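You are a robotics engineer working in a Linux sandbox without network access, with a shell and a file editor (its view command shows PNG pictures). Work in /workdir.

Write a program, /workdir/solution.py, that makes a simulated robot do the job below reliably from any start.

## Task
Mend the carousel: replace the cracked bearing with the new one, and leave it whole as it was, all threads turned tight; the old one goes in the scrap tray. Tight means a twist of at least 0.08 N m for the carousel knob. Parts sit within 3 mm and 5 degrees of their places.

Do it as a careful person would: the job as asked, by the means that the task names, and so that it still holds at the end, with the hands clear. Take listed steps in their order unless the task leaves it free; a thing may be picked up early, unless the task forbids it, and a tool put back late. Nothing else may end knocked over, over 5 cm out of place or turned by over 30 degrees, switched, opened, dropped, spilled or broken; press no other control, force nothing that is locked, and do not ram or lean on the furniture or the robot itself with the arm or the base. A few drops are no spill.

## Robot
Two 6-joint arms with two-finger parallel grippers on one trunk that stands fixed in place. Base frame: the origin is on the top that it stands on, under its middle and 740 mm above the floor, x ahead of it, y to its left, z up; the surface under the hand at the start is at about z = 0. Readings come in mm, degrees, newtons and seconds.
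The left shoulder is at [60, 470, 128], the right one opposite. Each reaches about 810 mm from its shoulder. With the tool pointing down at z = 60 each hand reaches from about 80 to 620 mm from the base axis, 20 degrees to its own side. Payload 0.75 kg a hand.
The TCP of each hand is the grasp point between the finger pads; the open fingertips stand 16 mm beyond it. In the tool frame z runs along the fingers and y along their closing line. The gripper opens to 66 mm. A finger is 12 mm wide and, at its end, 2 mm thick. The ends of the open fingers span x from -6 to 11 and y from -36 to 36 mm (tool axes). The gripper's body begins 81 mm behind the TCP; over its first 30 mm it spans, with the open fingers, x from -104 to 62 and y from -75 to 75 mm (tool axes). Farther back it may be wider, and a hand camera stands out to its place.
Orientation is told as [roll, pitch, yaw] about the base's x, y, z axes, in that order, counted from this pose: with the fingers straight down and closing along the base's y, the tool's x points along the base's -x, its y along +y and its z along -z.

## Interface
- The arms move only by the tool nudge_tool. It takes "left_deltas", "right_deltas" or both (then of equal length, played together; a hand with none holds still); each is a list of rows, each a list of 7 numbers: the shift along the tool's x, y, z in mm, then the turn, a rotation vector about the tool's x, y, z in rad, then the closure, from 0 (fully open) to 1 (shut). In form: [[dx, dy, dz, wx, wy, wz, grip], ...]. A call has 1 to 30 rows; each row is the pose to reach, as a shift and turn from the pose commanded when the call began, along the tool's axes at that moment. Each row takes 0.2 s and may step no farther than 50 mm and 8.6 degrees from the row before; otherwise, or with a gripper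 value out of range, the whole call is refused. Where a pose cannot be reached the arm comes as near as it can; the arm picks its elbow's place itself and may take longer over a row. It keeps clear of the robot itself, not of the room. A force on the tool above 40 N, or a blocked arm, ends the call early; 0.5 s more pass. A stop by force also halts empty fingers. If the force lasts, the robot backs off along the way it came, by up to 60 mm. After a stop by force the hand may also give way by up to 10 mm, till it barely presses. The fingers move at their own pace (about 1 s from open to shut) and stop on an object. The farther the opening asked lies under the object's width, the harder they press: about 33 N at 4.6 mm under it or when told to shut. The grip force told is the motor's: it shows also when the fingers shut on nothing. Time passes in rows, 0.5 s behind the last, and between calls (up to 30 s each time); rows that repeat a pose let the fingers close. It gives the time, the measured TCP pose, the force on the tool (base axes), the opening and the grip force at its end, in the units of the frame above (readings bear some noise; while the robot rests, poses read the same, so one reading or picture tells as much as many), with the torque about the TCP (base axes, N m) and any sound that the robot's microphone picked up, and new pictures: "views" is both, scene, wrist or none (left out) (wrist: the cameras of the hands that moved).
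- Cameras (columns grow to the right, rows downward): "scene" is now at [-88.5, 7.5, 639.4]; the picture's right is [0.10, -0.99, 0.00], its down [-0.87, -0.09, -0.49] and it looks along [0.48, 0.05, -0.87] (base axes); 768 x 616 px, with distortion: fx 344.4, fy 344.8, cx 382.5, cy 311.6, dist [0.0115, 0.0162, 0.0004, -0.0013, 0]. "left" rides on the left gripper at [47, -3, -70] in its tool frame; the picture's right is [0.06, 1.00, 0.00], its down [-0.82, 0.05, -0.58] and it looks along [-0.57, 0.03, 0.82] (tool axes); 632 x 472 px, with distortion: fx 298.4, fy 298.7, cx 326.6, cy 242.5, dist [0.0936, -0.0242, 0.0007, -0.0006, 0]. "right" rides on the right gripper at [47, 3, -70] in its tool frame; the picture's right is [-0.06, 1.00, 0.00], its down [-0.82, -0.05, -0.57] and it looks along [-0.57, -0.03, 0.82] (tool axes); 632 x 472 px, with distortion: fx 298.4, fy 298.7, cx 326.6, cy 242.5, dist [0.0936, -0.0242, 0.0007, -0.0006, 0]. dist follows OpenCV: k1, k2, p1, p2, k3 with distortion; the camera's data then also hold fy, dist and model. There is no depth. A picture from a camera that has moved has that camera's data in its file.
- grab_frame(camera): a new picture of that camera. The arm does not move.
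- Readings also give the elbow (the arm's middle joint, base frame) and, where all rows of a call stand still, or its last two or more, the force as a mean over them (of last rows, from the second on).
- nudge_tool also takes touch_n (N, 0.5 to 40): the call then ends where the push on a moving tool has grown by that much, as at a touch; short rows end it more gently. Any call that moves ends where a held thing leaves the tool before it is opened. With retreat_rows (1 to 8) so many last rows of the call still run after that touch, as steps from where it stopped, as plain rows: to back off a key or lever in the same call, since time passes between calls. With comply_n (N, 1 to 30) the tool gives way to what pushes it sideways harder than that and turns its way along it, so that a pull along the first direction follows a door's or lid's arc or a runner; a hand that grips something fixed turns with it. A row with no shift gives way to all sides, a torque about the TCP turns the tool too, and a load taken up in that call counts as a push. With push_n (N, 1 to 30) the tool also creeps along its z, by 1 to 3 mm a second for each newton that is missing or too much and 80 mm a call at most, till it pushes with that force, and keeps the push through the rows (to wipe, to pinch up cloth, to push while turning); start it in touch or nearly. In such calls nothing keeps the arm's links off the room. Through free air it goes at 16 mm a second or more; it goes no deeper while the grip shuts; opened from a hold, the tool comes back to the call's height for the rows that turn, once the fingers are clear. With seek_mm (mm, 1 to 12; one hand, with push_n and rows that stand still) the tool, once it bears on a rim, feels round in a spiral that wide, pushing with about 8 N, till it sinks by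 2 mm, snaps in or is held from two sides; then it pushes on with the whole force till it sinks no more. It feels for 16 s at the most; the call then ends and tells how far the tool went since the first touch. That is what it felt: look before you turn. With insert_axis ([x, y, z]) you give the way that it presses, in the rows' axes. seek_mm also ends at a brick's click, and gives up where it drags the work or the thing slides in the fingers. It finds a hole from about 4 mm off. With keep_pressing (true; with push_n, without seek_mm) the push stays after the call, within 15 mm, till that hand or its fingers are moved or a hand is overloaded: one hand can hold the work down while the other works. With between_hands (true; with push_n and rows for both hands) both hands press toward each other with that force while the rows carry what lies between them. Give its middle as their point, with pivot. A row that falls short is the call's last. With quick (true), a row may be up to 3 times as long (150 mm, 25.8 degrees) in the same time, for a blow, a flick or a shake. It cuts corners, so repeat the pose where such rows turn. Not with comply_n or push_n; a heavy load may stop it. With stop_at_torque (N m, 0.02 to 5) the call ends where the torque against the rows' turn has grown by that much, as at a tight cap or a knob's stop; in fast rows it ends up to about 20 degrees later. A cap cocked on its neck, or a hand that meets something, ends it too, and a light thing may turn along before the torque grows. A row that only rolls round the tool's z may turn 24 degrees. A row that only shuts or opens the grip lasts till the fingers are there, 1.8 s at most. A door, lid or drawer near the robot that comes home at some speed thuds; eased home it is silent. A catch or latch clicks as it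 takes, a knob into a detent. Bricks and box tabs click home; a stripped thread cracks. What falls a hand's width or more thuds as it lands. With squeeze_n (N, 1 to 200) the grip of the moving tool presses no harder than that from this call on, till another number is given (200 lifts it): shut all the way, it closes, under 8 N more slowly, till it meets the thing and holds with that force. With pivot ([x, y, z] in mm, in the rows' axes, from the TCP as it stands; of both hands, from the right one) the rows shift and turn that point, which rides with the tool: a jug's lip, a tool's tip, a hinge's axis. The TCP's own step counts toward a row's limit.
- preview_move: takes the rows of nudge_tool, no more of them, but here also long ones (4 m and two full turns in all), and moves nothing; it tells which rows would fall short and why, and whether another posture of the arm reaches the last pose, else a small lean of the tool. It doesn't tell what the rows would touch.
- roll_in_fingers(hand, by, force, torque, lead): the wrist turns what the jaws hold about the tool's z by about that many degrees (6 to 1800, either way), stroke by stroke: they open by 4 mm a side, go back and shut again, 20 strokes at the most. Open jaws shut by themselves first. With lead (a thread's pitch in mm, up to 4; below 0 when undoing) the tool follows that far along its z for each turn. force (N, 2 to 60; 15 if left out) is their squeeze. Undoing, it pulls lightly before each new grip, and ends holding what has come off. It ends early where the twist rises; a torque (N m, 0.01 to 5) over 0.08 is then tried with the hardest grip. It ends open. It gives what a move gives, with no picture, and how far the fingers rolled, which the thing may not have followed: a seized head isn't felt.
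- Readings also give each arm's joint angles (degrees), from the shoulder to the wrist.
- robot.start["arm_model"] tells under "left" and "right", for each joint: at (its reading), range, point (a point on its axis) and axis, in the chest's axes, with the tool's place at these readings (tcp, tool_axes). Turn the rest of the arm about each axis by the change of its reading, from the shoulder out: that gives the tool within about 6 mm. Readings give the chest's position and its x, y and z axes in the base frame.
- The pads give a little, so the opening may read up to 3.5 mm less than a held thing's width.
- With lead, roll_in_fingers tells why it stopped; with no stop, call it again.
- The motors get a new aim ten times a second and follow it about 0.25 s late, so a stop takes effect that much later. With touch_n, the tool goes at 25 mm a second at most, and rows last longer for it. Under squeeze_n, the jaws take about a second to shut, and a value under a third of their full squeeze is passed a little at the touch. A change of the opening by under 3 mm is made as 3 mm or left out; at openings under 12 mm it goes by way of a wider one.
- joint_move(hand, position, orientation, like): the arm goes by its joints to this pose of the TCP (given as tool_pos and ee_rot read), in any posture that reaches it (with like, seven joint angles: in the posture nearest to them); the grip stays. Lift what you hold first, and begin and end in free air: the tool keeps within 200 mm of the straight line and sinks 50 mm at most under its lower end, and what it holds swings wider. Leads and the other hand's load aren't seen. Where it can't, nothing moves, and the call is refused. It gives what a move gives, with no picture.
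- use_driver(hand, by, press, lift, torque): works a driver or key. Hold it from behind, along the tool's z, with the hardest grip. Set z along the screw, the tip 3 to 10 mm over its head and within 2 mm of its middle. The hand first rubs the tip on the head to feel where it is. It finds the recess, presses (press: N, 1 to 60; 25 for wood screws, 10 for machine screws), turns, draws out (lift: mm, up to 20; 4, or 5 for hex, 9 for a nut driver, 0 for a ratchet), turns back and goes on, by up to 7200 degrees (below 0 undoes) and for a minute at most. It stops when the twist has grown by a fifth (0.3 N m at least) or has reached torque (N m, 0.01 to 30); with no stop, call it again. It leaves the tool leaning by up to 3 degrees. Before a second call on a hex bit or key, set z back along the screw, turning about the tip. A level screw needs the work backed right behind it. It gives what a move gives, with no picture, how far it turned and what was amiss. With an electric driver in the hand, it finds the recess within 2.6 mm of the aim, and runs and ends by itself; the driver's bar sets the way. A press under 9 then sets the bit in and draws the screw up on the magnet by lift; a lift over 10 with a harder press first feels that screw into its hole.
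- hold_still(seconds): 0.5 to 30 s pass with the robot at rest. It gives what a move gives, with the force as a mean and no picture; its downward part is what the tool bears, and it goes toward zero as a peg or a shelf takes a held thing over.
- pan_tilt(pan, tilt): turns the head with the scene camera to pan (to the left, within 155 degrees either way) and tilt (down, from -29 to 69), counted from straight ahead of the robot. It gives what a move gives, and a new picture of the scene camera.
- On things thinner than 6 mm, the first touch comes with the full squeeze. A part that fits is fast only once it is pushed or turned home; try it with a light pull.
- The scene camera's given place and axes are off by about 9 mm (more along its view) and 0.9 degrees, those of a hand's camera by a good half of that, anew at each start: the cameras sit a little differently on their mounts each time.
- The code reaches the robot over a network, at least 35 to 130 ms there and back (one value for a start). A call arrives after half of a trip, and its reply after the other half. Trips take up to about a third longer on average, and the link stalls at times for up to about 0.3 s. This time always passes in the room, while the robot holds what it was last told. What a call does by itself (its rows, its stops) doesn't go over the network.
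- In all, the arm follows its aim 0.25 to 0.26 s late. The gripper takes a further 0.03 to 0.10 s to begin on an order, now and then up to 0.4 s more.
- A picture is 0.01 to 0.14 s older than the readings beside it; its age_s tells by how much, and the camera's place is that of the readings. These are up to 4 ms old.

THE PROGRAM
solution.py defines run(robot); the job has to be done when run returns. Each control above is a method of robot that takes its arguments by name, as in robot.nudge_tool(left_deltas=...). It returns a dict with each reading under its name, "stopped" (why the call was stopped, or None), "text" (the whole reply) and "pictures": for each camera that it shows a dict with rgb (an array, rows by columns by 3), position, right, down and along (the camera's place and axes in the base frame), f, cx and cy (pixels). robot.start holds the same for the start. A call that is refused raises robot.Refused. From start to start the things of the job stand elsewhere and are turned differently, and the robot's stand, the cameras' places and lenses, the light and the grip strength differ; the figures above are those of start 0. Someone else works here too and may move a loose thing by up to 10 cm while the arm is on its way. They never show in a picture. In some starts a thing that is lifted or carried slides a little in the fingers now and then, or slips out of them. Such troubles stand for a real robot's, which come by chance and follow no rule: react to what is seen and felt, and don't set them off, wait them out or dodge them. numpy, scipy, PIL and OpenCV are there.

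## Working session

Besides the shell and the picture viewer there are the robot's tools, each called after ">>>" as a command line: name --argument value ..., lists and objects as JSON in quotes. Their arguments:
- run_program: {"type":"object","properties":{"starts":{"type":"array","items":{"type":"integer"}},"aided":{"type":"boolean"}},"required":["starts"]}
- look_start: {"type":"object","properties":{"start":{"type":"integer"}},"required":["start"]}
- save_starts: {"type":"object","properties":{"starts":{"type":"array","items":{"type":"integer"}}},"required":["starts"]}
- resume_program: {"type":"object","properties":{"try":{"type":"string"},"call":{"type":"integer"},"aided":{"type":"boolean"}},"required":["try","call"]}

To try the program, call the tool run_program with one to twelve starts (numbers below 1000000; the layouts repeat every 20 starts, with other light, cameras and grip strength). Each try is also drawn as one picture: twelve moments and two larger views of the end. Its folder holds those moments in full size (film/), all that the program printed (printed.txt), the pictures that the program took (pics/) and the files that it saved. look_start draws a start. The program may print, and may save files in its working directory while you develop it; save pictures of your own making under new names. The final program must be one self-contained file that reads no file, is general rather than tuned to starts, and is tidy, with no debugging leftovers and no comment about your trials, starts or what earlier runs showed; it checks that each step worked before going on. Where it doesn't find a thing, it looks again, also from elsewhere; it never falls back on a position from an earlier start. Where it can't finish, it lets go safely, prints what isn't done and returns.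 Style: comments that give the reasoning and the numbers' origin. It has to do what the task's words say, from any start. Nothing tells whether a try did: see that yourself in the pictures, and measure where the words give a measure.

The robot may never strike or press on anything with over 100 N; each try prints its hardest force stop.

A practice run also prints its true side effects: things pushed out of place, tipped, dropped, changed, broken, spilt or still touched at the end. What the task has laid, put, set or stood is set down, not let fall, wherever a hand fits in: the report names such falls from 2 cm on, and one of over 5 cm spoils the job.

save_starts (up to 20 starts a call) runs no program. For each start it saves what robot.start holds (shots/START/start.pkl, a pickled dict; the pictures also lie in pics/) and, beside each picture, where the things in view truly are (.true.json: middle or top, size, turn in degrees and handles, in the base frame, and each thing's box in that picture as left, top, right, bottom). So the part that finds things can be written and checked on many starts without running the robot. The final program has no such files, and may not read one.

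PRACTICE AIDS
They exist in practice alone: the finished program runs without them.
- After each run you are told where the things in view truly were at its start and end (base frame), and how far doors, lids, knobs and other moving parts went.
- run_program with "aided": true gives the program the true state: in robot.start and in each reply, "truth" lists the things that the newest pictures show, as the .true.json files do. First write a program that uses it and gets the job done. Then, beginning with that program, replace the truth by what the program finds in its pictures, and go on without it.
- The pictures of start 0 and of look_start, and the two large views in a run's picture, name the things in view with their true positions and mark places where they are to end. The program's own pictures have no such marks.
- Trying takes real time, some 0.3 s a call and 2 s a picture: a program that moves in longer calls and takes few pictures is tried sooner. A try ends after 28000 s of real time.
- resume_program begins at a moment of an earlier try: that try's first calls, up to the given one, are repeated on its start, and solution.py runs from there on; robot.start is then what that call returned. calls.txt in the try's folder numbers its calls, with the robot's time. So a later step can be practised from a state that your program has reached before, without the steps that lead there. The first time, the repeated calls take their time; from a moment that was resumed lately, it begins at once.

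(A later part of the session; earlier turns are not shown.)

```bash
cd /workdir; ls; ls final; wc -l final/*.py harness.py; cat build.sh; cat final/f_job.py
```

```text
__pycache__
an1.py
an2.py
ba.py
ba2.py
build.sh
crop.py
dev.py
exp
final
final_bak1
final_bak2
final_bak3
fing1.py
fit1.py
harness.py
mont.py
old
pics
py
runs
scenes.pkl
shots
solution.py
src
start0
t
v
a_geometry.py
b_shapes.py
c_view.py
d_arm.py
e_table.py
f_job.py
   97 final/a_geometry.py
  190 final/b_shapes.py
  178 final/c_view.py
  358 final/d_arm.py
   83 final/e_table.py
  651 final/f_job.py
  132 harness.py
 1689 total
#!/bin/bash
# build.sh [extra files...] : final modules (+ harness and extras for development)
cd /workdir; if [ $# -gt 0 ]; then cat final/*.py harness.py "$@" > solution.py; else cat final/*.py > solution.py; fi; python -c "import ast;ast.parse(open('solution.py').read())"


# ---------------------------------------------------------------- the job

SPINDLE_TOP = BASE.height
THREAD_START = 155.3  # the knob's foot when it rests on the stud's first turn
STROKE = 150  # the wrist rolls 175 degrees to either side
TRAVEL_HEIGHT = 215.0  # of the TCP: fingertips and load then pass over the whole carousel, which is 175 high
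TILTS = (-35, 50)  # of the fingers at the table: beyond, the gripper's body or the camera would touch it first
SLACK = 20  # by so much the fingers open round a part on the table; wider, they would need more room


class Job:
    def __init__(self, robot):
        self.head, self.arms = Head(robot), [Arm(robot, "left"), Arm(robot, "right")]
        self.old = Part("cracked bearing", BEARING, (0.31, -0.57, -1.0), seat=32, grip=10.5, width=34.3, tilt=45)
        self.new = Part("new bearing", BEARING, (-0.17, 0.34, 0.8), seat=32, grip=10.5, width=34.3, tilt=45)
        self.knob = Part("carousel knob", KNOB, (0.4, -1.3, -0.95), seat=149, grip=11, width=25.7, tilt=0,
                         leans=(63, 90, 180), waist=17)
        self.above = [Part("ring dish", DISH, (0.49, 0.47, -0.5), seat=48, grip=21, width=24.7, tilt=25, leans=()),
                      Part("spacer sleeve", SPACER, (-0.15, 0.28, -2.35), seat=78, grip=22, width=16, tilt=25),
                      Part("earring disc", DISC, (-0.17, 0.25, -0.2), seat=112, grip=16, width=25.5, tilt=25, leans=()),
                      Part("walnut collar", COLLAR, (0.39, -0.23, -1.7), seat=136, grip=9.5, width=27, tilt=25), self.knob]
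        self.carousel = Carousel([self.old] + self.above, self.above[0].colour)
        self.tray = Thing("scrap tray", TRAY, (-0.28, 0.53, -1.05))
        self.parts = [self.old, self.new] + self.above
        self.holder, self.clearance, self.spots = None, None, {}
        self.calibrated = self.pressed = self.tight = False

    def standing(self, but=None):
        return [thing for thing in [self.carousel, self.tray] + self.parts if thing.stands and thing is not but]

    def bodies(self, but):
        return [body for thing in self.standing(but) for body in thing.bodies()]

    def in_tray(self, part):
        return part.stands and self.tray.stands and TRAY.outside(self.tray.pose.into(part.pose.p)) < -TRAY.wall

    # Getting about.

    def resting(self, arm):
        """Beside the table's middle, out of the other arm's way and of the scene camera's sight."""
        return arm.solve(arm.facing(level(arm.shoulder) + [230, 0, 300], 0))

    def rest(self, *arms):
        for arm in arms:
            if norm(arm.tool.p - arm.forward(self.resting(arm)).p) > 30:
                self.travel(arm, self.resting(arm))

    def use(self, arm):
        self.rest(*(other for other in self.arms if other is not arm))
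        return arm

    def travel(self, arm, end):
        """Straight up, across above everything, and straight down."""
        if end is None:
            raise Trouble(f"a place is out of the {arm.hand} arm's reach")
        for joints in (arm.joints, end):
            pose = arm.forward(joints)
            if pose.p[2] < TRAVEL_HEIGHT - 10:
                arm.go(arm.inverse(arm.drawn_in(pose + (TRAVEL_HEIGHT - pose.p[2]) * UP), joints))
        arm.go(end)

    def roomiest(self, options, opening, but):
        """options: (arm, tool pose, cost). Of those within reach, finds the one that costs least and leaves the hand
        most room, there and on its way in. Returns its arm, its joints and that room in mm, up to 12."""
        hand, ranked = np.vstack([BODY] + fingers(opening + 4)), []
        for arm, tool, cost in options:
            way_in = [tool.raised(-back) + up * UP for back, up in ((0, 0), (15, 0), (30, 0), (45, 0), (45, 40), (45, 80))]
            points = np.vstack([pose.out_of(hand) for pose in way_in])
            # What is neither known nor bare table is taken to rise from its edge as the leaflet does, by 2 in 1.
            room = np.clip((points[:, 2] + 2 * read_map(self.clearance, points)) / 2.2, 0, 12)
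            for shape, pose in self.bodies(but):
                near = np.linalg.norm(points - pose.p, axis=1) < np.hypot(shape.radius, shape.height) + 12
                room[near] = np.minimum(room[near], shape.distance(pose.into(points[near])))
            ranked.append((cost + norm(12 - room), arm, tool, room.min()))
        for _, arm, tool, room in sorted(ranked, key=lambda option: option[0]):
            if (joints := arm.solve(tool)) is not None:
                return arm, joints, room
        return None, None, 0

    def stance(self, arm, place, held, opening, but, side=None):
        """Joints that hold a part upright at this place, from this side if the hand has room there; and that room."""
        bearing = arm.bearing_of(place)
        best = 0 if side is None else np.clip(np.degrees(side - bearing), -60, 60)
        return self.roomiest([(arm, Pose(place, turn((bearing + np.radians(aside)) * UP)) @ held.inverse(), 0.1 * abs(aside - best))
                              for aside in (best, 0, -20, 20, -40, 40, -60, 60)], opening, but)[1:]

    def over_spindle(self, arm, held):
        self.travel(arm, arm.solve(self.carousel.pose.raised(SPINDLE_TOP + 15), held, spin=True))

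    # Looking.

    def refit(self, arm, thing, spread):
        """Looks for a thing near its last place, with the hand's camera. Returns the fit, or None."""
        view, guess = arm.look(), thing.pose
        if guess.leaning() < 4:
            guess = Pose(guess.p, turn_onto(guess.axis, UP) @ guess.R)
        in_hand = [(arm.load[0].shape, arm.tool @ arm.load[1])] if arm.load else []
        fit = Fit(view, thing.stack(), guess, spread, self.bodies(but=thing) + in_hand)
        if fit.quality < 0.5:
            return None
        thing.pose, thing.stands = fit.pose, True
        return fit

    def sight(self, arm, thing, spread):
        if (fit := self.refit(arm, thing, spread)) is None:
            thing.stands = False
            raise Trouble(f"the {thing.name} is not where it was")
        return fit

    def hover(self, arm, thing):
        """Goes to where the hand's camera sees a thing from above everything."""
        place, out = level(thing.pose.p) + TRAVEL_HEIGHT * UP, heading(arm.bearing_of(thing.pose.p))
        options = (arm.solve(arm.facing(place - back * out, tilt)) for back, tilt in ((70, 10), (100, 20), (130, 28), (30, 0)))
        self.travel(arm, next((joints for joints in options if joints is not None), None))

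    def overview(self, arm, thing):
        self.hover(arm, thing)
        return self.sight(arm, thing, spread_of([8, 8, 1.5], [0.5, 0.5, 6]))

    def shows_on_spindle(self, part, height):
        """Looks whether a part is topmost on the spindle, its foot near this height, and notes the answer."""
        parts = self.carousel.parts
        parts[part] = height
        if whole := self.refit(part.arm, self.carousel, spread_of([6, 6, 1.5], 0.5)):
            axis, under = self.carousel.pose, self.carousel.stack()[:-1]
            axis = Fit(whole.view, under, axis, spread_of(1.5, 0.5), [(part.shape, axis.raised(height))]).pose
            others = [(shape, axis.raised(foot)) for shape, foot in under]
            fit = Fit(whole.view, part.stack(), axis.raised(height), spread_of([0.7, 0.7, 3], 0.5), others)
            seen = axis.into(fit.pose.p)[2]
            if fit.quality > 0.5 and abs(seen - height) < 6:
                parts[part] = seen if part is self.knob else part.seat
                return True
        del parts[part]
        return False

    def holds(self, arm):
        return arm.load is not None and abs(arm.opening - arm.load[0].width) < 3

    def check_hold(self, arm, insist=True):
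        """The held part's pose in the tool as the hand's camera shows it now: it may have slid in the fingers."""
        (part, held), view = arm.load, arm.look()
        if not self.holds(arm):
            raise Trouble(f"the {part.name} is not between the fingers")
        fit = Fit(view, part.stack(), arm.tool @ held, spread_of([0.7, 0.5, 0.7], [0.5, 1, 0.5], arm.tool.R))
        slid = best_fit(view, part.stack(), arm.tool @ held, spread_of([4, 0.5, 4], [1, 5, 1], arm.tool.R), good=0.6)
        if slid.quality > fit.quality + 0.1:
            fit = slid
        if fit.quality > 0.4:
            arm.load = part, arm.tool.inverse() @ fit.pose
        elif insist:
            raise Trouble(f"the {part.name} does not sit in the fingers as it should")
        return arm.load[1]

    def recognise(self, arm, part, place):
        """Looks whether a part is at this place, and how it rests there."""
        view, others, spread = arm.look(), self.bodies(but=part), spread_of([6, 6, 2], [3, 3, 8])
        fit = max((Fit(view, part.stack(), rest, spread, others) for rest in part.rests(place)), key=lambda fit: fit.score)
        fit = best_fit(view, part.stack(), fit.pose, spread, others, good=0.55)
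        part.pose, part.stands = fit.pose, fit.quality > 0.55
        return part.stands

    # Finding things.

    def views(self):
        """Pictures of the table for as long as more are wanted: the head's, then each hand's from high above."""
        for pan, tilt in ((0, 62), (30, 55), (-30, 55)):
            self.rest(*self.arms)
            yield self.head.look(pan, tilt)
        for arm in self.arms:
            for swing in np.radians([30, 65, 100]) * -np.sign(arm.shoulder[1]):
                self.travel(self.use(arm), arm.solve(arm.facing(level(arm.shoulder) + 280 * heading(swing) + 320 * UP, 0)))
                yield arm.look()

    def locate(self, thing):
        for view in self.views():
            if (fit := Survey(view).find(thing)) is not None:
                thing.pose, thing.stands = Pose(level(fit.pose.p), fit.pose.R), True
                return
        raise Trouble(f"the {thing.name} is nowhere to be seen")

    def look_for(self, part):
        """From afar a small part is just a patch of colour, so a hand goes and looks at the likely ones."""
        tried = []
        for view in self.views():
            for place in Survey(view).places(part, self.carousel, self.standing()):
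                if all(norm(place - other) > 15 for other in tried):
                    tried.append(place)
                    looks = [(arm, arm.facing(place, tilt).raised(-back), 0.2 * (back + tilt) + 0.02 * norm(place - arm.shoulder))
                             for arm in self.arms for tilt in (0, 15, 30, 45) for back in (75, 110, 150, 200)]
                    arm, joints, room = self.roomiest(looks, FULL_OPENING, part)
                    if room > 5:
                        self.travel(self.use(arm), joints)
                        if self.recognise(arm, part, place):
                            return
        raise Trouble(f"the {part.name} is nowhere to be seen")

    def back_on_spindle(self, part):
        """A part that slips out over the spindle comes to rest on it."""
        if [other.seat for other in self.parts[1:]].index(part.seat) != len(self.carousel.parts):
            return False
        self.hover(self.use(part.arm), self.carousel)
        if not self.shows_on_spindle(part, THREAD_START - 2 if part is self.knob else part.seat):
            self.carousel.stands = self.refit(part.arm, self.carousel, spread_of([8, 8, 1.5], 0.5)) is not None
        return part in self.carousel.parts

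    def calibrate(self):
        for arm in self.arms:
            if not arm.find_fingertips():
                print(f"The {arm.hand} camera does not show the fingertips well.")
        self.locate(self.carousel)
        self.rest(*self.arms)
        calibration, view = Calibration(self.arms + [self.head], self.carousel.pose), self.head.look()
        self.carousel.pose = calibration.add(self.head, view, Fit(view, self.carousel.stack(), self.carousel.pose, spread_of(20, 2)))
        for arm in self.arms:
            spread, good = spread_of(20, 3), 0
            for back, z, tilt, roll in ((110, 270, 20, 0), (90, 195, 45, 0), (100, 230, 30, 35), (100, 230, 30, -35),
                                        (0, 225, 0, -100), (0, 225, 0, 100)):
                place = self.carousel.pose.p + z * UP - back * heading(arm.bearing_of(self.carousel.pose.p))
                tool = arm.drawn_in(arm.facing(place, tilt, roll))
                if norm(tool.p - place) < 60 and (joints := arm.solve(tool)) is not None:
                    arm.go(joints)
                    view = arm.look()
                    fit = best_fit(view, self.carousel.stack(), self.carousel.pose, spread)
                    if fit.quality > 0.6:
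                        self.carousel.pose, spread, good = calibration.add(arm, view, fit), spread_of(6, 1.5), good + 1
            if good < 3:
                raise Trouble(f"the {arm.hand} camera does not show the carousel")
            self.rest(arm)
        self.calibrated = True

    def share_out(self):
        """The arm that is nearer to the tray sees to the bearings while the other holds the base down.
        The upper parts go to the arm that is nearer to the carousel; in doubt, to that other one."""
        def away(arm, thing):
            return norm(level(thing.pose.p - arm.shoulder))

        self.old.arm, self.holder = sorted(self.arms, key=lambda arm: away(arm, self.tray))
        self.new.arm = self.old.arm
        for part in self.above:
            part.arm = min(self.arms, key=lambda arm: away(arm, self.carousel) - 30 * (arm is self.holder))

    def map_table(self):
        self.rest(*self.arms)
        self.clearance = Survey(self.head.look()).clearance(self.standing())

    def take_stock(self):
        """Finds what is lost, and chooses where to lay the parts aside."""
        lost = [part for part in self.parts if not (part.stands or part in self.carousel.parts or self.back_on_spindle(part))]
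        for thing in (self.carousel, self.tray):
            if not thing.stands:
                self.locate(thing)
        if self.holder is None:
            self.share_out()
        self.map_table()
        for part in lost:
            self.look_for(part)
            self.map_table()
        self.spots = {}
        for part in sorted(self.above, key=lambda part: -part.shape.radius):
< truncated lines 309-387 >
...lf.carousel.parts[part]
        self.lift_off_spindle(arm)
        self.check_hold(arm)

    def touch_down(self, arm, ground, held, complaint):
        arm.settle(arm.inverse(ground.raised(8), arm.aim, held, spin=True), held, within=2)
        if arm.lower(ground, held, np.arange(4, -14, -2)) is None:
            raise Trouble(complaint)

    def hold_down(self, arm):
        """Presses the base onto the table with the open fingertips, near its middle, where it cannot tip.
        Leaning this far back, the hand leaves room for the other one."""
        tips = Pose([9.2, 0, 15.6], upright_in_tool(50))
        arm.open_to(FULL_OPENING)
        self.overview(arm, self.carousel)
        top = self.carousel.pose.raised(25) + -35 * heading(arm.bearing_of(self.carousel.pose.p))
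        self.travel(arm, arm.solve(top.raised(15), tips, spin=True))
        self.touch_down(arm, top, tips, "the fingers did not meet the base")
        arm.exert(arm.joints, -25 * UP)

    def break_loose(self, arm):
        """Pulls harder and harder until the held part gives, then no more."""
        joints, z = arm.joints, arm.tool.p[2]
        for force in range(4, 35, 2):
            arm.exert(joints, force * UP)
            if arm.tool.p[2] - z > 5:
                return arm.relax()
        raise Trouble("the cracked bearing does not come loose")

    def set_down(self, arm, place=None, tilts=TILTS, slack=SLACK):
        """Sets the held part down, as nearly upright as these tilts of the fingers allow; without a place, on a free spot."""
        def sole():
            R = upright_in_tool(np.clip(tilt_for(arm.load[1]), *tilts))
            return Pose(arm.load[1].p - part.shape.depth(R[:, 2] @ arm.load[1].R) * R[:, 2], R)

        part = arm.load[0]
        ground = Pose(self.free_spot(arm, part, tilt_for(sole())) if place is None else place)
        stance, _ = self.stance(arm, ground.p, sole(), part.width + slack, part)
        if stance is None:
            raise Trouble(f"the place for the {part.name} is out of the {arm.hand} arm's reach")
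        self.travel(arm, arm.inverse(ground.raised(35), stance, sole(), spin=True))
        self.check_hold(arm, insist=False)
        self.touch_down(arm, ground, sole(), f"the {part.name} did not meet the ground")
        middle = (arm.tool @ arm.load[1]).raised(part.shape.height / 2).p
        part.side = np.arctan2(-arm.tool.R[0, 1], arm.tool.R[1, 1])
        self.let_go(arm, part.width + slack)
        arm.open_to(FULL_OPENING)
        if not self.recognise(arm, part, level(middle) + ground.p * UP):
            raise Trouble(f"the {part.name} is not where it was set down")

    def lay_aside(self, part):
        self.use(part.arm)
        self.pull_off(part)
        self.set_down(part.arm, self.spots.pop(part, None))

    def scrap(self, arm):
        """Lays the old bearing on the tray's floor, with the fingers nearly upright so that the hand clears the rim."""
        self.overview(arm, self.tray)
        self.set_down(arm, level(self.tray.pose.p) + TRAY.wall * UP, tilts=(0, 25), slack=9)
        if not self.in_tray(self.old):
            raise Trouble("the cracked bearing is not in the tray")

    def fetch(self, part):
        """Takes a part in whatever way it lies, and sets it on a free spot, righted as far as the hand can tilt."""
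        pose, options = part.pose, []
        waist = pose.raised(part.waist if pose.leaning() > 30 else part.grip).p
        waist[2] = max(waist[2], pose.p[2] - part.shape.depth(pose.R[2]) + 10)  # the fingertips reach 8 mm farther down
        for arm in self.arms:
            # The jaws close across the part's axis.
            across = np.arctan2(pose.axis[1], pose.axis[0]) + np.array([0, np.pi])
            for bearing in across if 30 < pose.leaning() < 150 else arm.bearing_of(waist) + np.radians(np.arange(-90, 91, 22.5)):
                for tilt in (-35, -20, 0, 25, 45):
                    R = turn(bearing * UP) @ upright_in_tool(tilt).T
                    tool = Pose(waist - R @ PADS, R)
                    needed = tilt_for(tool.inverse() @ pose)
                    cost = 0.4 * abs(needed - np.clip(needed, *TILTS)) + 3 * norm(heading(bearing) - heading(arm.bearing_of(waist)))
                    options.append((arm, tool, cost + 5 * (arm is not part.arm)))
        arm, stance, _ = self.roomiest(options, part.width + SLACK, part)
        if stance is None:
            raise Trouble(f"the {part.name} is out of reach")
        self.pick_up(self.use(arm), part, stance, arm.forward(stance).inverse() @ pose)
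        self.set_down(arm)

    def make_handy(self, part):
        """Returns the joints with which a part's arm takes it; if it has fallen over or stands awkwardly, moves it first.
        Taken from the side that it was set down from, it goes back on the spindle turned as it was."""
        for _ in range(4):
            stance, room = self.stance(part.arm, part.pose.p, part.held, part.width + SLACK, part, part.side)
            if part.pose.leaning() < 12 and room > 3.5:
                return stance
            self.fetch(part)
        raise Trouble(f"the {part.name} cannot be stood up")

    # The spindle.

    def sway_in(self, arm):
        """A part that has caught on a chamfer slides in when it is pushed sideways, with less than the 4 N that
        would move the base. Returns whether it sank."""
        aim, joints, z, out = arm.aim, arm.joints, arm.tool.p[2], heading(arm.bearing_of(arm.tool.p))
        side = np.cross(UP, out)
        for push in [strength * (way - 3 * UP) for strength in (1.4, 2.6) for way in (side, -side, -out, out)]:
            arm.exert(joints, push)
            if arm.tool.p[2] < z - 1.8:
                break
        arm.go(aim, step=8, free=False)
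        return arm.tool.p[2] < z - 1.5

    def aims(self):
        """The spindle's axis as it was seen, twice; then a millimetre to each side, in case it was seen amiss."""
        return [self.carousel.pose + shift for shift in (0 * X, 0 * X, X, -X, Y, -Y)]

    def slide_down(self, arm, axis, seat, margin):
        """Lowers the held part over the spindle: in short steps over the stud and the shoulder under it (at 148 mm),
        and again near the seat. Returns whether it came to rest on the axis, no more than margin above the seat."""
        held = self.check_hold(arm)
        arm.settle(arm.inverse(axis.raised(SPINDLE_TOP + 4), arm.aim, held, spin=True), held, within=0.8)
        heights = np.r_[np.arange(SPINDLE_TOP, 140, -2.5), np.arange(138, seat, -7)]
        heights = iter(np.r_[heights[heights > seat + 3], seat + np.arange(2, -13, -2)])
        while (foot := arm.lower(axis, held, heights)) is not None:
            if foot < seat + margin or not self.sway_in(arm) or norm(axis.into((arm.tool @ held).p)[:2]) > 6:
                return foot < seat + margin
        return False

    def slide_on(self, arm, part):
        for axis in self.aims():
            if self.slide_down(arm, axis, part.seat, 4 if part is self.new else 2):
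                return
            self.lift_off_spindle(arm)
        raise Trouble(f"the {part.name} does not go onto the spindle")

    def press_home(self, arm):
        """The bearing is a tight fit."""
        arm.exert(arm.joints, -26 * UP)
        self.pressed = True

    def put_on(self, part):
        stance = self.make_handy(part)
        arm = self.use(part.arm)
        # The spindle is looked at first, from where the hand will be: a held dish or disc would hide it.
        self.overview(arm, self.carousel)
        self.over_spindle(arm, part.held)
        self.sight(arm, self.carousel, spread_of([1.5, 1.5, 1], 0.4))
        self.pick_up(arm, part, stance, part.held)
        self.over_spindle(arm, arm.load[1])
        if part is self.knob:
            return self.start_thread(arm)
        self.slide_on(arm, part)
        if part is self.new:
            self.press_home(arm)
        self.let_go(arm)
        if not self.shows_on_spindle(part, part.seat):
            raise Trouble(f"the {part.name} is not on its seat")

    # The knob's thread.

    def comes_off(self, arm):
        """Pulls on the held knob with less than the 12 N that the base weighs, and no harder than it takes to be sure."""
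        joints, z = arm.joints, arm.tool.p[2]
        for force in (3.5, 6, 8.5):
            arm.exert(joints, force * UP)
            rise = arm.tool.p[2] - z
            if not 0.5 < rise < 3.5:
                break
        if 0.5 < rise < 3.5:
            arm.exert(joints, -2 * UP)
        arm.relax()
        return rise >= 3.5

    def regrip(self, arm, roll, squeeze):
        """Takes the knob anew at this roll, centred by the camera: off centre, a stroke would walk the base about."""
        arm.open_to(50)
        arm.roll_to(roll)
        if not self.shows_on_spindle(self.knob, self.carousel.parts[self.knob]):
            raise Trouble("the knob is not on the spindle")
        pose = self.carousel.pose.raised(self.carousel.parts[self.knob])
        arm.settle(arm.inverse(pose, arm.aim, self.knob.held, spin=True), self.knob.held, within=0.7)
        held = self.grip(arm, self.knob, pose, squeeze)
        arm.relax()
        return held

    def unscrew(self, arm):
        """Returns the knob's pose in the tool once it is off its thread. That takes some seven turns."""
        for _ in range(14):
            held = self.regrip(arm, STROKE, 30)
            arm.roll_to(-STROKE)
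            if self.comes_off(arm):
                return held
        raise Trouble("the knob does not come off")

    def start_thread(self, arm):
        """Turns the held knob onto the stud, and keeps hold of it until it stays on against a pull."""
        for axis in self.aims():
            arm.roll_to(-STROKE)
            self.slide_down(arm, axis, THREAD_START, 2.5)  # if it rests a little high, the turn may still bring it in
            if arm.roll_to(STROKE, pace=11, stop_at_torque=0.1):  # binding so soon, it is cocked
                arm.roll_to(-STROKE)
            arm.relax()
            if not self.comes_off(arm):
                self.carousel.parts[self.knob] = THREAD_START - 1
                return self.let_go(arm)
            self.lift_off_spindle(arm)
        raise Trouble("the knob's thread does not catch")

    def tighten(self, arm):
        """Turns the knob down, and then on in small steps until the twist stays well over the 0.08 N m asked.
        The fingers would slip at about 0.22 N m, which spares the thread."""
        self.reach_spindle(self.knob)
        friction, squeeze = [], 22
        for _ in range(14):
            self.regrip(arm, -STROKE, squeeze)
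            if not arm.roll_to(STROKE, pace=11, stop_at_torque=0.1):
                friction.append(arm.twist)
                continue
            if self.carousel.parts[self.knob] > self.knob.seat + 2.5:  # a stroke takes it down by 0.8 mm
                self.lay_aside(self.knob)
                raise Trouble("the knob was cocked on its thread")
            twists = [0, 0]
            for _ in range(11):
                arm.roll_to(arm.roll + 1.5)
                twists.append(arm.twist - np.median(friction or 0.06))
                if min(twists[-3:]) > 0.125:
                    self.tight = True
                    return self.let_go(arm)
            squeeze += 4
        raise Trouble("the knob does not get tight")

    # The whole.

    def clear_hands(self):
        """Brings both hands to rest, empty, from wherever a step has left them."""
        for arm in sorted(self.arms, key=self.holds):
            if arm.aim is not None:
                if self.holds(arm):
                    self.put_back(arm)
                elif arm.tool.p[2] < TRAVEL_HEIGHT - 10:
                    self.let_go(arm, arm.opening + 12)
                self.rest(arm)
            arm.load = None
            arm.anchor(self.resting(arm))
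            arm.open_to(FULL_OPENING)

    def put_back(self, arm):
        foot = self.carousel.pose.into((arm.tool @ arm.load[1]).p)
        arm.relax()
        if norm(foot[:2]) < 10 and foot[2] < SPINDLE_TOP + 10:
            self.lift_off_spindle(arm)
        self.set_down(arm)

    def mend(self):
        """Goes on from whatever is done already."""
        parts = self.carousel.parts
        while self.old in parts and len(parts) > 1:
            self.lay_aside(list(parts)[-1])
        if self.old in parts:
            self.hold_down(self.use(self.holder))
            self.pull_off(self.old)
            self.let_go(self.holder)
            self.scrap(self.use(self.old.arm))
        elif not self.in_tray(self.old):
            stance = self.make_handy(self.old)
            self.pick_up(self.use(self.old.arm), self.old, stance, self.old.held)
            self.scrap(self.old.arm)
        if self.new in parts and not self.pressed:
            self.grip(self.use(self.new.arm), self.new, self.reach_spindle(self.new))
            self.press_home(self.new.arm)
            self.let_go(self.new.arm)
        for part in self.parts[1 + len(parts):]:
            self.put_on(part)
        if not self.tight:
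            self.tighten(self.use(self.knob.arm))

    def inspect(self):
        """A last look at the knob, which is down only if everything under it is, and into the tray."""
        self.hover(self.use(self.knob.arm), self.carousel)
        if not self.shows_on_spindle(self.knob, self.knob.seat) or self.carousel.parts[self.knob] > self.knob.seat + 2:
            self.tight = False
            raise Trouble("the knob is not down")
        arm = self.use(self.old.arm)
        self.overview(arm, self.tray)
        self.sight(arm, self.old, spread_of([6, 6, 1.5], 0.5))
        if not self.in_tray(self.old):
            raise Trouble("the cracked bearing is not in the tray")
        self.rest(arm)

    def undone(self):
        steps = ["the cracked bearing is not in the scrap tray"] * (not self.in_tray(self.old))
        steps += [f"the {part.name} is not on the carousel" for part in self.parts[1:] if part not in self.carousel.parts]
        return steps + ["the knob is not turned tight on the mended carousel"] * (not self.tight)


def run(robot):
    job, troubles = Job(robot), []
    while len(troubles) < 40 and max(map(troubles.count, troubles), default=0) < 5:
        try:
            job.clear_hands()
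            if not job.calibrated:
                job.calibrate()
            job.take_stock()
            job.mend()
            job.inspect()
            print("The carousel is mended, and the cracked bearing is in the scrap tray.")
            return
        except (Trouble, robot.Refused) as trouble:
            print(f"Trouble: {trouble}.")
            troubles.append(str(trouble))
    for _ in range(3):
        try:
            job.clear_hands()
            break
        except (Trouble, robot.Refused) as trouble:
            print(f"Trouble: {trouble}.")
    print("Not done: " + "; ".join(job.undone() or ["the last check of the work"]) + ".")
```

```bash
cd /workdir; cat final/e_table.py; cat final/d_arm.py
```

```text
# ---------------------------------------------------------------- the table as a whole

CELL = 5.0
GRID = np.stack(np.meshgrid(np.arange(-100, 660, CELL), np.arange(-700, 700, CELL), [0.0], indexing="ij"), -1)[:, :, 0]


def read_map(values, points):
    return map_coordinates(values, (points - GRID[0, 0])[:, :2].T / CELL, order=1, mode="nearest")


class Survey:
    """The table in a picture from high above it.

    tints: redness, blueness and brightness, as logarithms against the table's own colour, which cancels the light.
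    """

    def __init__(self, view):
        self.view, self.pixels = view, view.project(GRID)
        light = np.log(view.light + 0.004)
        shown = view.sample(view.free, self.pixels) > 0
        before_robot = np.argsort(np.linalg.norm((GRID[shown] - 230 * X) * [2, 1, 0], axis=1))[:7000]
        red, green, blue = np.moveaxis(light - np.median(view.sample(light, self.pixels)[shown][before_robot], 0), -1, 0)
        self.tints = np.dstack([red - green, blue - green, green])

    def clearance(self, known=()):
        """For each cell of the grid, how far it is from any thing but the known ones; below zero within one."""
        smooth = cv2.GaussianBlur(self.tints, (0, 0), 1.5)
        # Sun and shade tint the table a little, and softly; things do so strongly, or have sharp edges.
        change = cv2.morphologyEx(smooth, cv2.MORPH_GRADIENT, np.ones((5, 5)))
        bare = (abs(smooth) < [0.25, 0.35, 1.6]).all(2) & (change < [0.12, 0.14, 0.4]).all(2) & (self.view.free > 0)
        bare = cv2.morphologyEx(self.on_grid(bare), cv2.MORPH_OPEN, np.ones((7, 7)))
        labels = cv2.connectedComponents(bare)[1]
        sizes = np.bincount(labels.ravel(), bare.ravel())
        table = np.uint8(sizes[labels] > 0.3 * sizes.max())  # smaller areas are the blank panels of the leaflet
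        for shape, pose in (body for thing in known for body in thing.bodies()):
            outline = pose.out_of(shape.contour(pose.into(self.view.camera.p), 5)[:, :3])
            table |= self.on_grid(self.view.covered_by(np.vstack([outline, level(outline)]), 13))
        return CELL * (cv2.distanceTransform(table, cv2.DIST_L2, 5) - cv2.distanceTransform(1 - table, cv2.DIST_L2, 5))

    def on_grid(self, mask):
        return np.pad(self.view.sample(np.uint8(mask), self.pixels, cv2.INTER_NEAREST)[1:-1, 1:-1], 1)

    def unlike(self, thing):
        """For each pixel, by how many times the usual scatter its colour differs from this thing's."""
        return np.linalg.norm((self.tints - thing.colour) / ([0.12, 0.13, 0.45] + 0.2 * abs(thing.colour)), axis=2)

    def patches(self, thing, height):
        """Places where a patch of this thing's colour and size shows at this height, each with a score, the best first."""
        likeness = np.exp(-0.5 * self.unlike(thing) ** 2).astype(np.float32) * self.view.free
        above = self.view.sample(cv2.GaussianBlur(likeness, (0, 0), 1), self.view.project(GRID + height * UP))
        size = 0.6 * thing.shape.radius / CELL
        score = cv2.GaussianBlur(above, (0, 0), size) - cv2.GaussianBlur(above, (0, 0), 2.5 * size)
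        peaks = (score == cv2.dilate(score, np.ones((9, 9)))) & (score > 0.03)
        return sorted(zip(score[peaks], GRID[peaks]), key=lambda peak: -peak[0])

    def find(self, thing):
        """The fit of the carousel or the tray at a patch of its colour or else near its last place; or None."""
        yaws = np.arange(0, np.pi, np.pi / 12) if thing.shape is TRAY else [0]
        patches = self.patches(thing, min(0.7 * thing.shape.height, 55))  # a carousel's colour is that of its dish
        guesses = [(place, 17) for _, place in patches[:6]] + ([(level(thing.pose.p), 45)] if thing.pose else [])
        for place, doubt in guesses:
            spread = spread_of([doubt, doubt, 6], [1, 1, 8])
            fits = [best_fit(self.view, thing.stack(), Pose(place, turn(yaw * UP)), spread, good=0.45) for yaw in yaws]
            fit = max(fits, key=lambda fit: fit.score)
            if fit.quality > 0.45:
                return fit
        return None

    def places(self, part, carousel, known):
        """The likeliest places for a part: on the table, in or on a thing that stands there, or on the carousel."""
        clearance, rise, found = self.clearance(known), 0.6 * part.shape.height, []
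        around = (part.shape.radius + 30) * np.array([heading(azimuth) for azimuth in np.arange(24) * np.pi / 12])
        for score, place in self.patches(part, rise):
            within = [thing for thing in known if norm(level(place - thing.pose.p)) < thing.shape.radius]
            in_the_open = np.mean(read_map(clearance, place + around) > 0)  # unlike a drawing, or a bit of the robot
            if in_the_open > 0.45 and all(thing.shape in (TRAY, DISH, DISC) for thing in within):
                found.append((score / 3, place + 4 * UP) if within else (score * in_the_open ** 2, place))
        for radius, height in carousel.floors():
            found += [(score / 3, place + height * UP) for score, place in self.patches(part, height + rise)
                      if part.shape.radius < norm(level(place - carousel.pose.p)) < radius]
        return [place for _, place in sorted(found, key=lambda patch: -patch[0])[:3]]


# ---------------------------------------------------------------- an arm

class Trouble(Exception):
    """A step did not work."""


class FellShort(Trouble):
    """The robot found no joints for a row."""


TCP = Pose([0, 0, 0])
JOINTS = [0, 1, 3, 4, 5, 6]  # the readings list seven joints; the third is not fitted to these arms
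FULL_OPENING = 66.0
FINGERTIP = np.array([3.9, 0, 15.6])
STIFFNESS = 1000 * np.array([43, 230, 240, 10, 100, 10])  # N mm per radian, from the joints' lag under a load
ARM_LENGTH = 600.0  # from the shoulder to the wrist's bend, with the elbow not quite straight


def box(*spans):
    """Points that fill a box; each span is (from, to, count)."""
    return np.stack(np.meshgrid(*[np.linspace(*span) for span in spans]), -1).reshape(-1, 3)


# Points of the hand in the tool's frame: along the edges of one finger, from its inner face;
# and in the camera, the gripper's body, its overhang and the wrist.
FINGER = np.linspace([(9.2, 0, 15.6)] * 2 + [(-1.4, 0, 15.6)] * 2,
                     [(23, 27, -48), (23, 27, -65), (-16, 27, -65), (-16, 0, -65)], 13).reshape(-1, 3)
BODY = np.vstack([box((30, 70, 4), (-21, 21, 4), (-58, -77, 2)), box((-30, 62, 7), (-75, 75, 11), (-81, -111, 2)),
                  box((-104, -45, 5), (-25, 25, 4), (-81, -111, 2)), box((-40, 40, 4), (-40, 40, 4), (-135, -235, 5))])


def fingers(opening):
    return [(FINGER + Y * opening / 2) * [1, side, 1] for side in (-1, 1)]


class Arm:
    """Moves an arm in true coordinates.

    The true joints differ from the read ones by offsets, which are learnt from the hand's camera. The read
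    joints trail the command by their sag and, in the way that they last moved, by their friction (play);
    both are learnt from the readings and added to the command.
    """

    def __init__(self, robot, hand):
        self.robot, self.hand = robot, hand
        model = robot.start["arm_model"][hand]
        chest = Pose(robot.start["chest position"], nearest_rotation(robot.start["chest axes"]).T)
        self.at, self.range = np.radians(model["at"])[JOINTS], np.radians(model["range"])[JOINTS]
        self.pivots = chest.out_of(np.array(model["point"])[JOINTS])
        self.axes = unit(np.array(model["axis"])[JOINTS]) @ chest.R.T
        self.home = chest @ Pose(model["tcp"], nearest_rotation(model["tool_axes"]).T)
        self.shoulder, self.roll_sense = self.pivots[1], np.sign(self.axes[5] @ self.home.axis)
        self.offsets = np.zeros(6)
        self.lag = np.radians([[0, -0.8, -0.65, 0, -0.2, 0], [0.3, 0.5, 0.45, 0.2, 0.15, 0.3]]).T  # sag, play
        self.lag_spread = np.array([np.diag(np.radians([sag, 0.1]) ** 2) for sag in (0.05, 0.3, 0.3, 0.05, 0.3, 0.05)])
        self.way, self.closure, self.load = np.zeros(6), 0.0, None
        self.aim, self.sent = None, None  # the true joints last aimed at, and the command that was sent for them
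        self.take(robot.start)
        self.told_mount = self.forward(self.read).inverse() @ View(robot.start["pictures"][hand]).camera
        self.mount = self.first_mount = self.told_mount

    # Kinematics.

    def chain(self, joints):
        """The tool's pose at these joints, and each joint's axis and pivot."""
        frame, axes, pivots = TCP, [], []
        for axis, pivot, angle in zip(self.axes, self.pivots, joints - self.at):
            axes.append(frame.R @ axis)
            pivots.append(frame.out_of(pivot))
            R = turn(axis * angle)
            frame = frame @ Pose(pivot - R @ pivot, R)
        return frame @ self.home, np.array(axes), np.array(pivots)

    def forward(self, joints):
        return self.chain(joints)[0]

    def inverse(self, target, near, held=TCP, spin=False):
        """The joints that bring a frame held in the tool to the target; with spin, turned any way about its axis.

        The two rolling joints of the wrist stay as near as they can to where they are asked, which settles
        the spin and keeps them calm where they line up.
        """
        joints, stay = near.copy(), np.diag([0, 0, 0, 4, 0, 4])
        for _ in range(40):
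            tool, axes, pivots = self.chain(joints)
            pose = tool @ held
            miss = pose.way_to_axis(target) if spin else pose.way_to(target)
            turning = axes - spin * np.outer(axes @ pose.axis, pose.axis)
            J = np.vstack([np.cross(axes, pose.p - pivots).T, 200 * turning.T, stay])  # a radian counts as 200 mm
            step = np.linalg.solve(J.T @ J + np.eye(6), J.T @ np.r_[miss[:3], 200 * miss[3:], stay @ (near - joints)])
            joints += step / max(1, abs(step).max() / 0.3)
            if abs(step).max() < 1e-5:
                break
        return joints

    def bearing_of(self, point):
        return np.arctan2(*(point - self.shoulder)[1::-1])

    def facing(self, point, tilt, roll=0.0):
        """A tool pose in the arm's own plane: fingers down, then raised outward by tilt, the camera underneath."""
        return Pose(point, turn(self.bearing_of(point) * UP) @ upright_in_tool(tilt).T @ turn(np.radians(roll) * UP))

    def drawn_in(self, tool):
        """This pose of the tool, brought nearer to the shoulder as far as the arm's length demands."""
        wrist = tool.out_of(self.home.into(self.pivots[4])) - self.shoulder
        return tool + min(np.sqrt(ARM_LENGTH ** 2 - wrist[2] ** 2) - norm(level(wrist)), 0) * unit(level(wrist))

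    def solve(self, target, held=TCP, spin=False):
        """True joints for a pose, the elbow up; None if it is out of reach."""
        swing = self.at[0] + self.axes[0, 2] * (self.bearing_of(target.p) - self.bearing_of(self.pivots[4]))
        closing = (target @ held.inverse()).R[:, 1] @ self.facing(target.p, 0).R
        roll = 0 if spin else np.arctan2(-closing[0], closing[1])
        joints = self.inverse(target, np.r_[swing, np.radians([0, 70, 0, 70]), roll * self.roll_sense], held, spin)
        miss = (self.forward(joints) @ held).way_to_axis(target)
        inside = abs(joints - self.offsets - self.range.mean(1)) < np.diff(self.range).ravel() / 2 - np.radians(3)
        return joints if norm(miss[:3]) < 0.3 and norm(miss[3:]) < 0.005 and inside.all() else None

    # Readings.

    @property
    def joints(self):
        return self.read + self.offsets

    @property
    def tool(self):
        return self.forward(self.joints)

    @property
    def roll(self):
        return np.degrees(self.aim[5]) * self.roll_sense

    def take(self, reply):
        """Keeps a reply's readings. The tool's pose is told more finely than the joints, so it refines them."""
        told = Pose(reply[self.hand + "_tool_pos"],
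                    Rotation.from_euler("xyz", reply[self.hand + "_ee_rot"], degrees=True).as_matrix() @ TOOL_DOWN)
        self.read = self.inverse(told, np.radians(reply[self.hand + "_joint angles"])[JOINTS])
        self.opening = reply[self.hand + "_gripper_width"]
        self.twist = -told.axis @ reply[self.hand + "_ft_torque"]
        return reply

    # Motion.

    def anchor(self, joints):
        """Goes to these joints by an absolute command, so that the command is known from then on."""
        sent, like = joints - self.offsets + self.lag[:, 0], np.zeros(7)
        command, like[JOINTS] = self.forward(sent), np.degrees(sent)
        angles = Rotation.from_matrix(command.R @ TOOL_DOWN).as_euler("xyz", degrees=True)
        self.take(self.robot.joint_move(hand=self.hand, position=command.p.tolist(), orientation=angles.tolist(),
                                        like=like.tolist()))
        self.aim, self.sent = joints.copy(), sent

    def send(self, rows, **options):
        """Plays rows. A call that ends early leaves the command where the hand is."""
        rows = [[*map(float, row), self.closure] for row in rows]
        reply = self.take(self.robot.nudge_tool(**{self.hand + "_deltas": rows}, **options))
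        if reply["stopped"] or "out of reach" in reply["text"]:
            self.aim, self.sent, self.way = self.joints, self.read.copy(), np.zeros(6)
            if not reply["stopped"]:
                raise FellShort(f"the {self.hand} arm fell short of a pose")
            if "stop_at_torque" not in options:
                raise Trouble(f"the {self.hand} arm was stopped: {reply['stopped']}")
        return reply

    def play(self, commands):
        """Commands these joints, one after the other, with rows between where a step is too long for one."""
        rows = [self.sent]
        for command in commands:
            step = self.forward(rows[-1]).way_to(self.forward(command))
            count = int(max(norm(step[:3]) / 42, np.degrees(norm(step[3:])) / 7.5)) + 1
            rows += list(np.linspace(rows[-1], command, count + 1)[1:])
        for first in range(1, len(rows), 30):
            start = self.forward(self.sent).inverse()
            self.send([TCP.way_to(start @ self.forward(row)) for row in rows[first:first + 30]])
            self.sent = rows[first:first + 30][-1]

    def go(self, end, step=35.0, free=True):
        """Moves to these true joints, by about step mm a row; free: through free air."""
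        if end is None:
            raise Trouble(f"a pose is out of the {self.hand} arm's reach")
        try:
            self.follow(self.path(self.joints if free else self.aim, end, step), free)
        except FellShort:  # that may happen to a row in which the rolling joints line up exactly
            self.follow(self.path(self.joints, end, step), free)

    def path(self, start, end, step):
        """Straight in height and reach, on an arc about the shoulder."""
        rest = np.array([0, 1, 1, 1, 1, 1])
        whole = self.forward(start).way_to(self.forward(end))
        turning = np.degrees(max(norm(whole[3:]), abs(end - start)[[0, 3, 5]].max()))
        count = int(np.ceil(1.6 * max(norm(whole[:3]) / step, turning / 6, 0.1)))
        a, b = self.forward(start * rest).p, self.forward(end * rest).p
        path = [start]
        for t in np.sin(np.arange(1, count + 1) / count * np.pi / 2) ** 2:  # easing in and out
            joints = start + t * (end - start)
            path.append(joints - joints * rest + self.inverse(Pose(a + t * (b - a), self.forward(joints * rest).R), joints * rest))
        return path

    def follow(self, path, free):
        """Commands a path of true joints with sag and play added; in free air, learns from where it ends."""
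        aims, mark = [], path[0]
        for joints in path[1:]:
            moving = abs(joints - mark) > np.radians(0.05)
            self.way = np.where(moving, np.sign(joints - mark), self.way)
            mark = np.where(moving, joints, mark)
            aims.append(joints - self.offsets + self.lag[:, 0] + self.lag[:, 1] * self.way)
        self.aim = path[-1].copy()
        self.play(aims + aims[-1:])
        travel = np.ptp(path, axis=0)
        self.lag_spread[[1, 2, 4], 0, 0] += (0.015 * travel[1:3].sum()) ** 2  # the sag changes with the posture
        self.lag_spread[:, 0, 0] += np.radians(0.02) ** 2
        telling = free & (travel > np.radians(0.7))
        telling[[3, 5]] &= abs(self.read[4]) > np.radians(25)  # lined up, the rolling joints stand in for each other
        for j in np.flatnonzero(telling):
            h, spread = np.array([1, self.way[j]]), self.lag_spread[j]
            gain = spread @ h / (h @ spread @ h + np.radians(0.12) ** 2)  # a joint lands within 0.12 degrees
            self.lag[j] += gain * np.clip(aims[-1][j] - self.read[j] - h @ self.lag[j], -0.015, 0.015)
            spread -= np.outer(gain, h @ spread)

    def settle(self, end, held=TCP, within=0.6):
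        """Goes to these joints precisely. The joints stick in small steps, so each further try takes a run-up."""
        self.go(end)
        for attempt in range(6):
            miss = (self.tool @ held).way_to_axis(self.forward(end) @ held)
            if norm(miss[:3] * [1, 1, 0.4]) < within * (1 + 0.15 * attempt) and norm(miss[3:]) < np.radians(0.8):
                break
            back = self.inverse(self.forward(end) + 9 * UP, end) - end
            back[0] = np.radians(0.9) * (-self.way[0] or 1)
            self.follow([self.joints] + [end + back * t for t in (1, 1, 0.65, 0.35, 0.15, 0.05, 0)], True)

    def lower(self, ground, held, heights):
        """Lowers a held thing through these heights over a pose until something holds it up. Returns the height
        at which it was held up, or None.

        The force reading is too rough for that; but a hand that is held up falls behind its aim, and
        3.5 mm (some 4 N) within three steps is more than sticking joints explain.
        """
        behind = [(self.tool.p - self.forward(self.aim).p)[2]]
        for height in heights:
            self.go(self.inverse(ground.raised(height), self.aim, held, spin=True), step=8, free=False)
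            behind.append(ground.into((self.tool @ held).p)[2] - height)
            if behind[-1] > min(behind[-4:]) + 3.5:
                return height + behind[-1]
        return None

    def exert(self, joints, force):
        """Pushes with this force while held at these joints. A command straight into the work would also
        push sideways, about as hard; so each joint is wound up by just its share of the force."""
        tool, axes, pivots = self.chain(joints)
        self.go(joints + np.cross(axes, tool.out_of(FINGERTIP) - pivots) @ force / STIFFNESS, step=10, free=False)

    def relax(self):
        """Commands the place where the hand is, so that it neither presses nor creeps."""
        end = self.read + self.lag[:, 0]
        count = int(norm(self.forward(self.sent).p - self.forward(end).p) / 15) + 1
        self.aim, self.way = self.joints, np.zeros(6)
        self.play(np.linspace(self.sent, end, count + 1)[1:])

    def roll_to(self, roll, pace=22, **options):
        """Turns the last joint alone, by pace degrees a row. Returns whether the call was stopped before its end."""
        degrees = roll - self.roll
        count = int(abs(degrees) / pace) + 1
        for rows in np.array_split(np.arange(count), (count + 29) // 30):
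            angles = np.radians(degrees) / count * np.arange(1, len(rows) + 1)
            if self.send([[0, 0, 0, 0, 0, angle] for angle in angles], **options)["stopped"]:
                return True
            change = np.r_[np.zeros(5), angles[-1] * self.roll_sense]
            self.aim, self.sent = self.aim + change, self.sent + change
        return False

    def open_to(self, opening, **options):
        self.closure = float(np.clip(1 - opening / FULL_OPENING, 0, 1))
        self.send([np.zeros(6)], **options)

    # The hand's camera.

    def look(self):
        view = View(self.send([np.zeros(6)], views="wrist")["pictures"][self.hand])
        view.camera = self.tool @ self.mount
        for finger in fingers(self.opening):
            view.free[view.covered_by(self.tool.out_of(finger), 3)] = 0
        return view

    def find_fingertips(self):
        """The camera sits some mm off its told place: the fingertips in its picture tell where."""
        view = View(self.robot.grab_frame(camera=self.hand)["pictures"][self.hand])
        view.camera = self.told_mount
        fit = best_fit(view, [(fingertips(FULL_OPENING), 0)], TCP, spread_of([5, 5, 7], 0.5), good=0.9)
        self.first_mount = self.mount = fit.pose.inverse() @ self.told_mount
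        return fit.quality > 0.85

    # What Calibration needs: how far the joints and the camera's shift and turn are likely to be off.
    likely_errors = np.r_[np.radians([0.6, 0.5, 0.6, 2.5, 2, 3]), 0.3, 0.3, 0.3, np.radians([0.5, 0.5, 0.5])]

    def mount_with(self, errors):
        return Pose(FINGERTIP).moved(errors[6:]) @ Pose(-FINGERTIP) @ self.first_mount

    def camera_with(self, errors, read):
        return self.forward(read + errors[:6]) @ self.mount_with(errors)

    def adopt(self, errors):
        self.offsets, self.mount = errors[:6], self.mount_with(errors)


class Head:
    """The scene camera."""

    likely_errors = np.r_[6, 6, 8, np.radians([0.6, 0.6, 0.6])]

    def __init__(self, robot):
        self.robot, self.errors, self.read = robot, np.zeros(6), None

    def look(self, pan=0, tilt=62):
        view = View(self.robot.pan_tilt(pan=pan, tilt=tilt)["pictures"]["scene"])
        self.read = view.camera
        view.camera = self.camera_with(self.errors, self.read)
        return view

    def camera_with(self, errors, read):
        return read @ TCP.moved(errors)

    def adopt(self, errors):
        self.errors = errors


class Calibration:
    """The carousel stands upright on the table and shows much outline: sightings of it, while it is still
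    untouched, tell the errors of both arms and of the head, and bring all three into one frame."""

    def __init__(self, eyes, guess):
        self.eyes, self.guess, self.sightings = eyes, level(guess.p), []

    def add(self, eye, view, fit):
        """Returns the carousel's pose as all sightings so far give it."""
        both = np.kron(np.eye(2), view.camera.R)
        spread = np.linalg.inv(fit.weight + np.linalg.inv(spread_of(50, 20))) + spread_of(0.4, 0.15)
        root = np.linalg.cholesky(np.linalg.inv(both.T @ spread @ both)).T
        self.sightings.append((self.eyes.index(eye), eye.read, view.camera.inverse() @ fit.pose, root))
        scales = [e.likely_errors for e in self.eyes] + [np.array([50, 50])]

        def unpack(x):
            *errors, shift = np.split(x * np.concatenate(scales), np.cumsum([len(s) for s in scales[:-1]]))
            return errors, Pose(self.guess + np.r_[shift, 0])

        def misses(x):
            errors, carousel = unpack(x)
            return np.concatenate([x] + [
                root @ seen.way_to_axis(self.eyes[i].camera_with(errors[i], read).inverse() @ carousel)
                for i, read, seen, root in self.sightings])

        self.result = least_squares(misses, np.zeros(sum(map(len, scales))))
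        if self.result.cost > 10 * len(self.sightings):  # chance gives 2.5 for the five measures of each
            raise Trouble("the sightings of the carousel do not agree")
        errors, carousel = unpack(self.result.x)
        for e, found in zip(self.eyes, errors):
            e.adopt(found)
        return carousel
```

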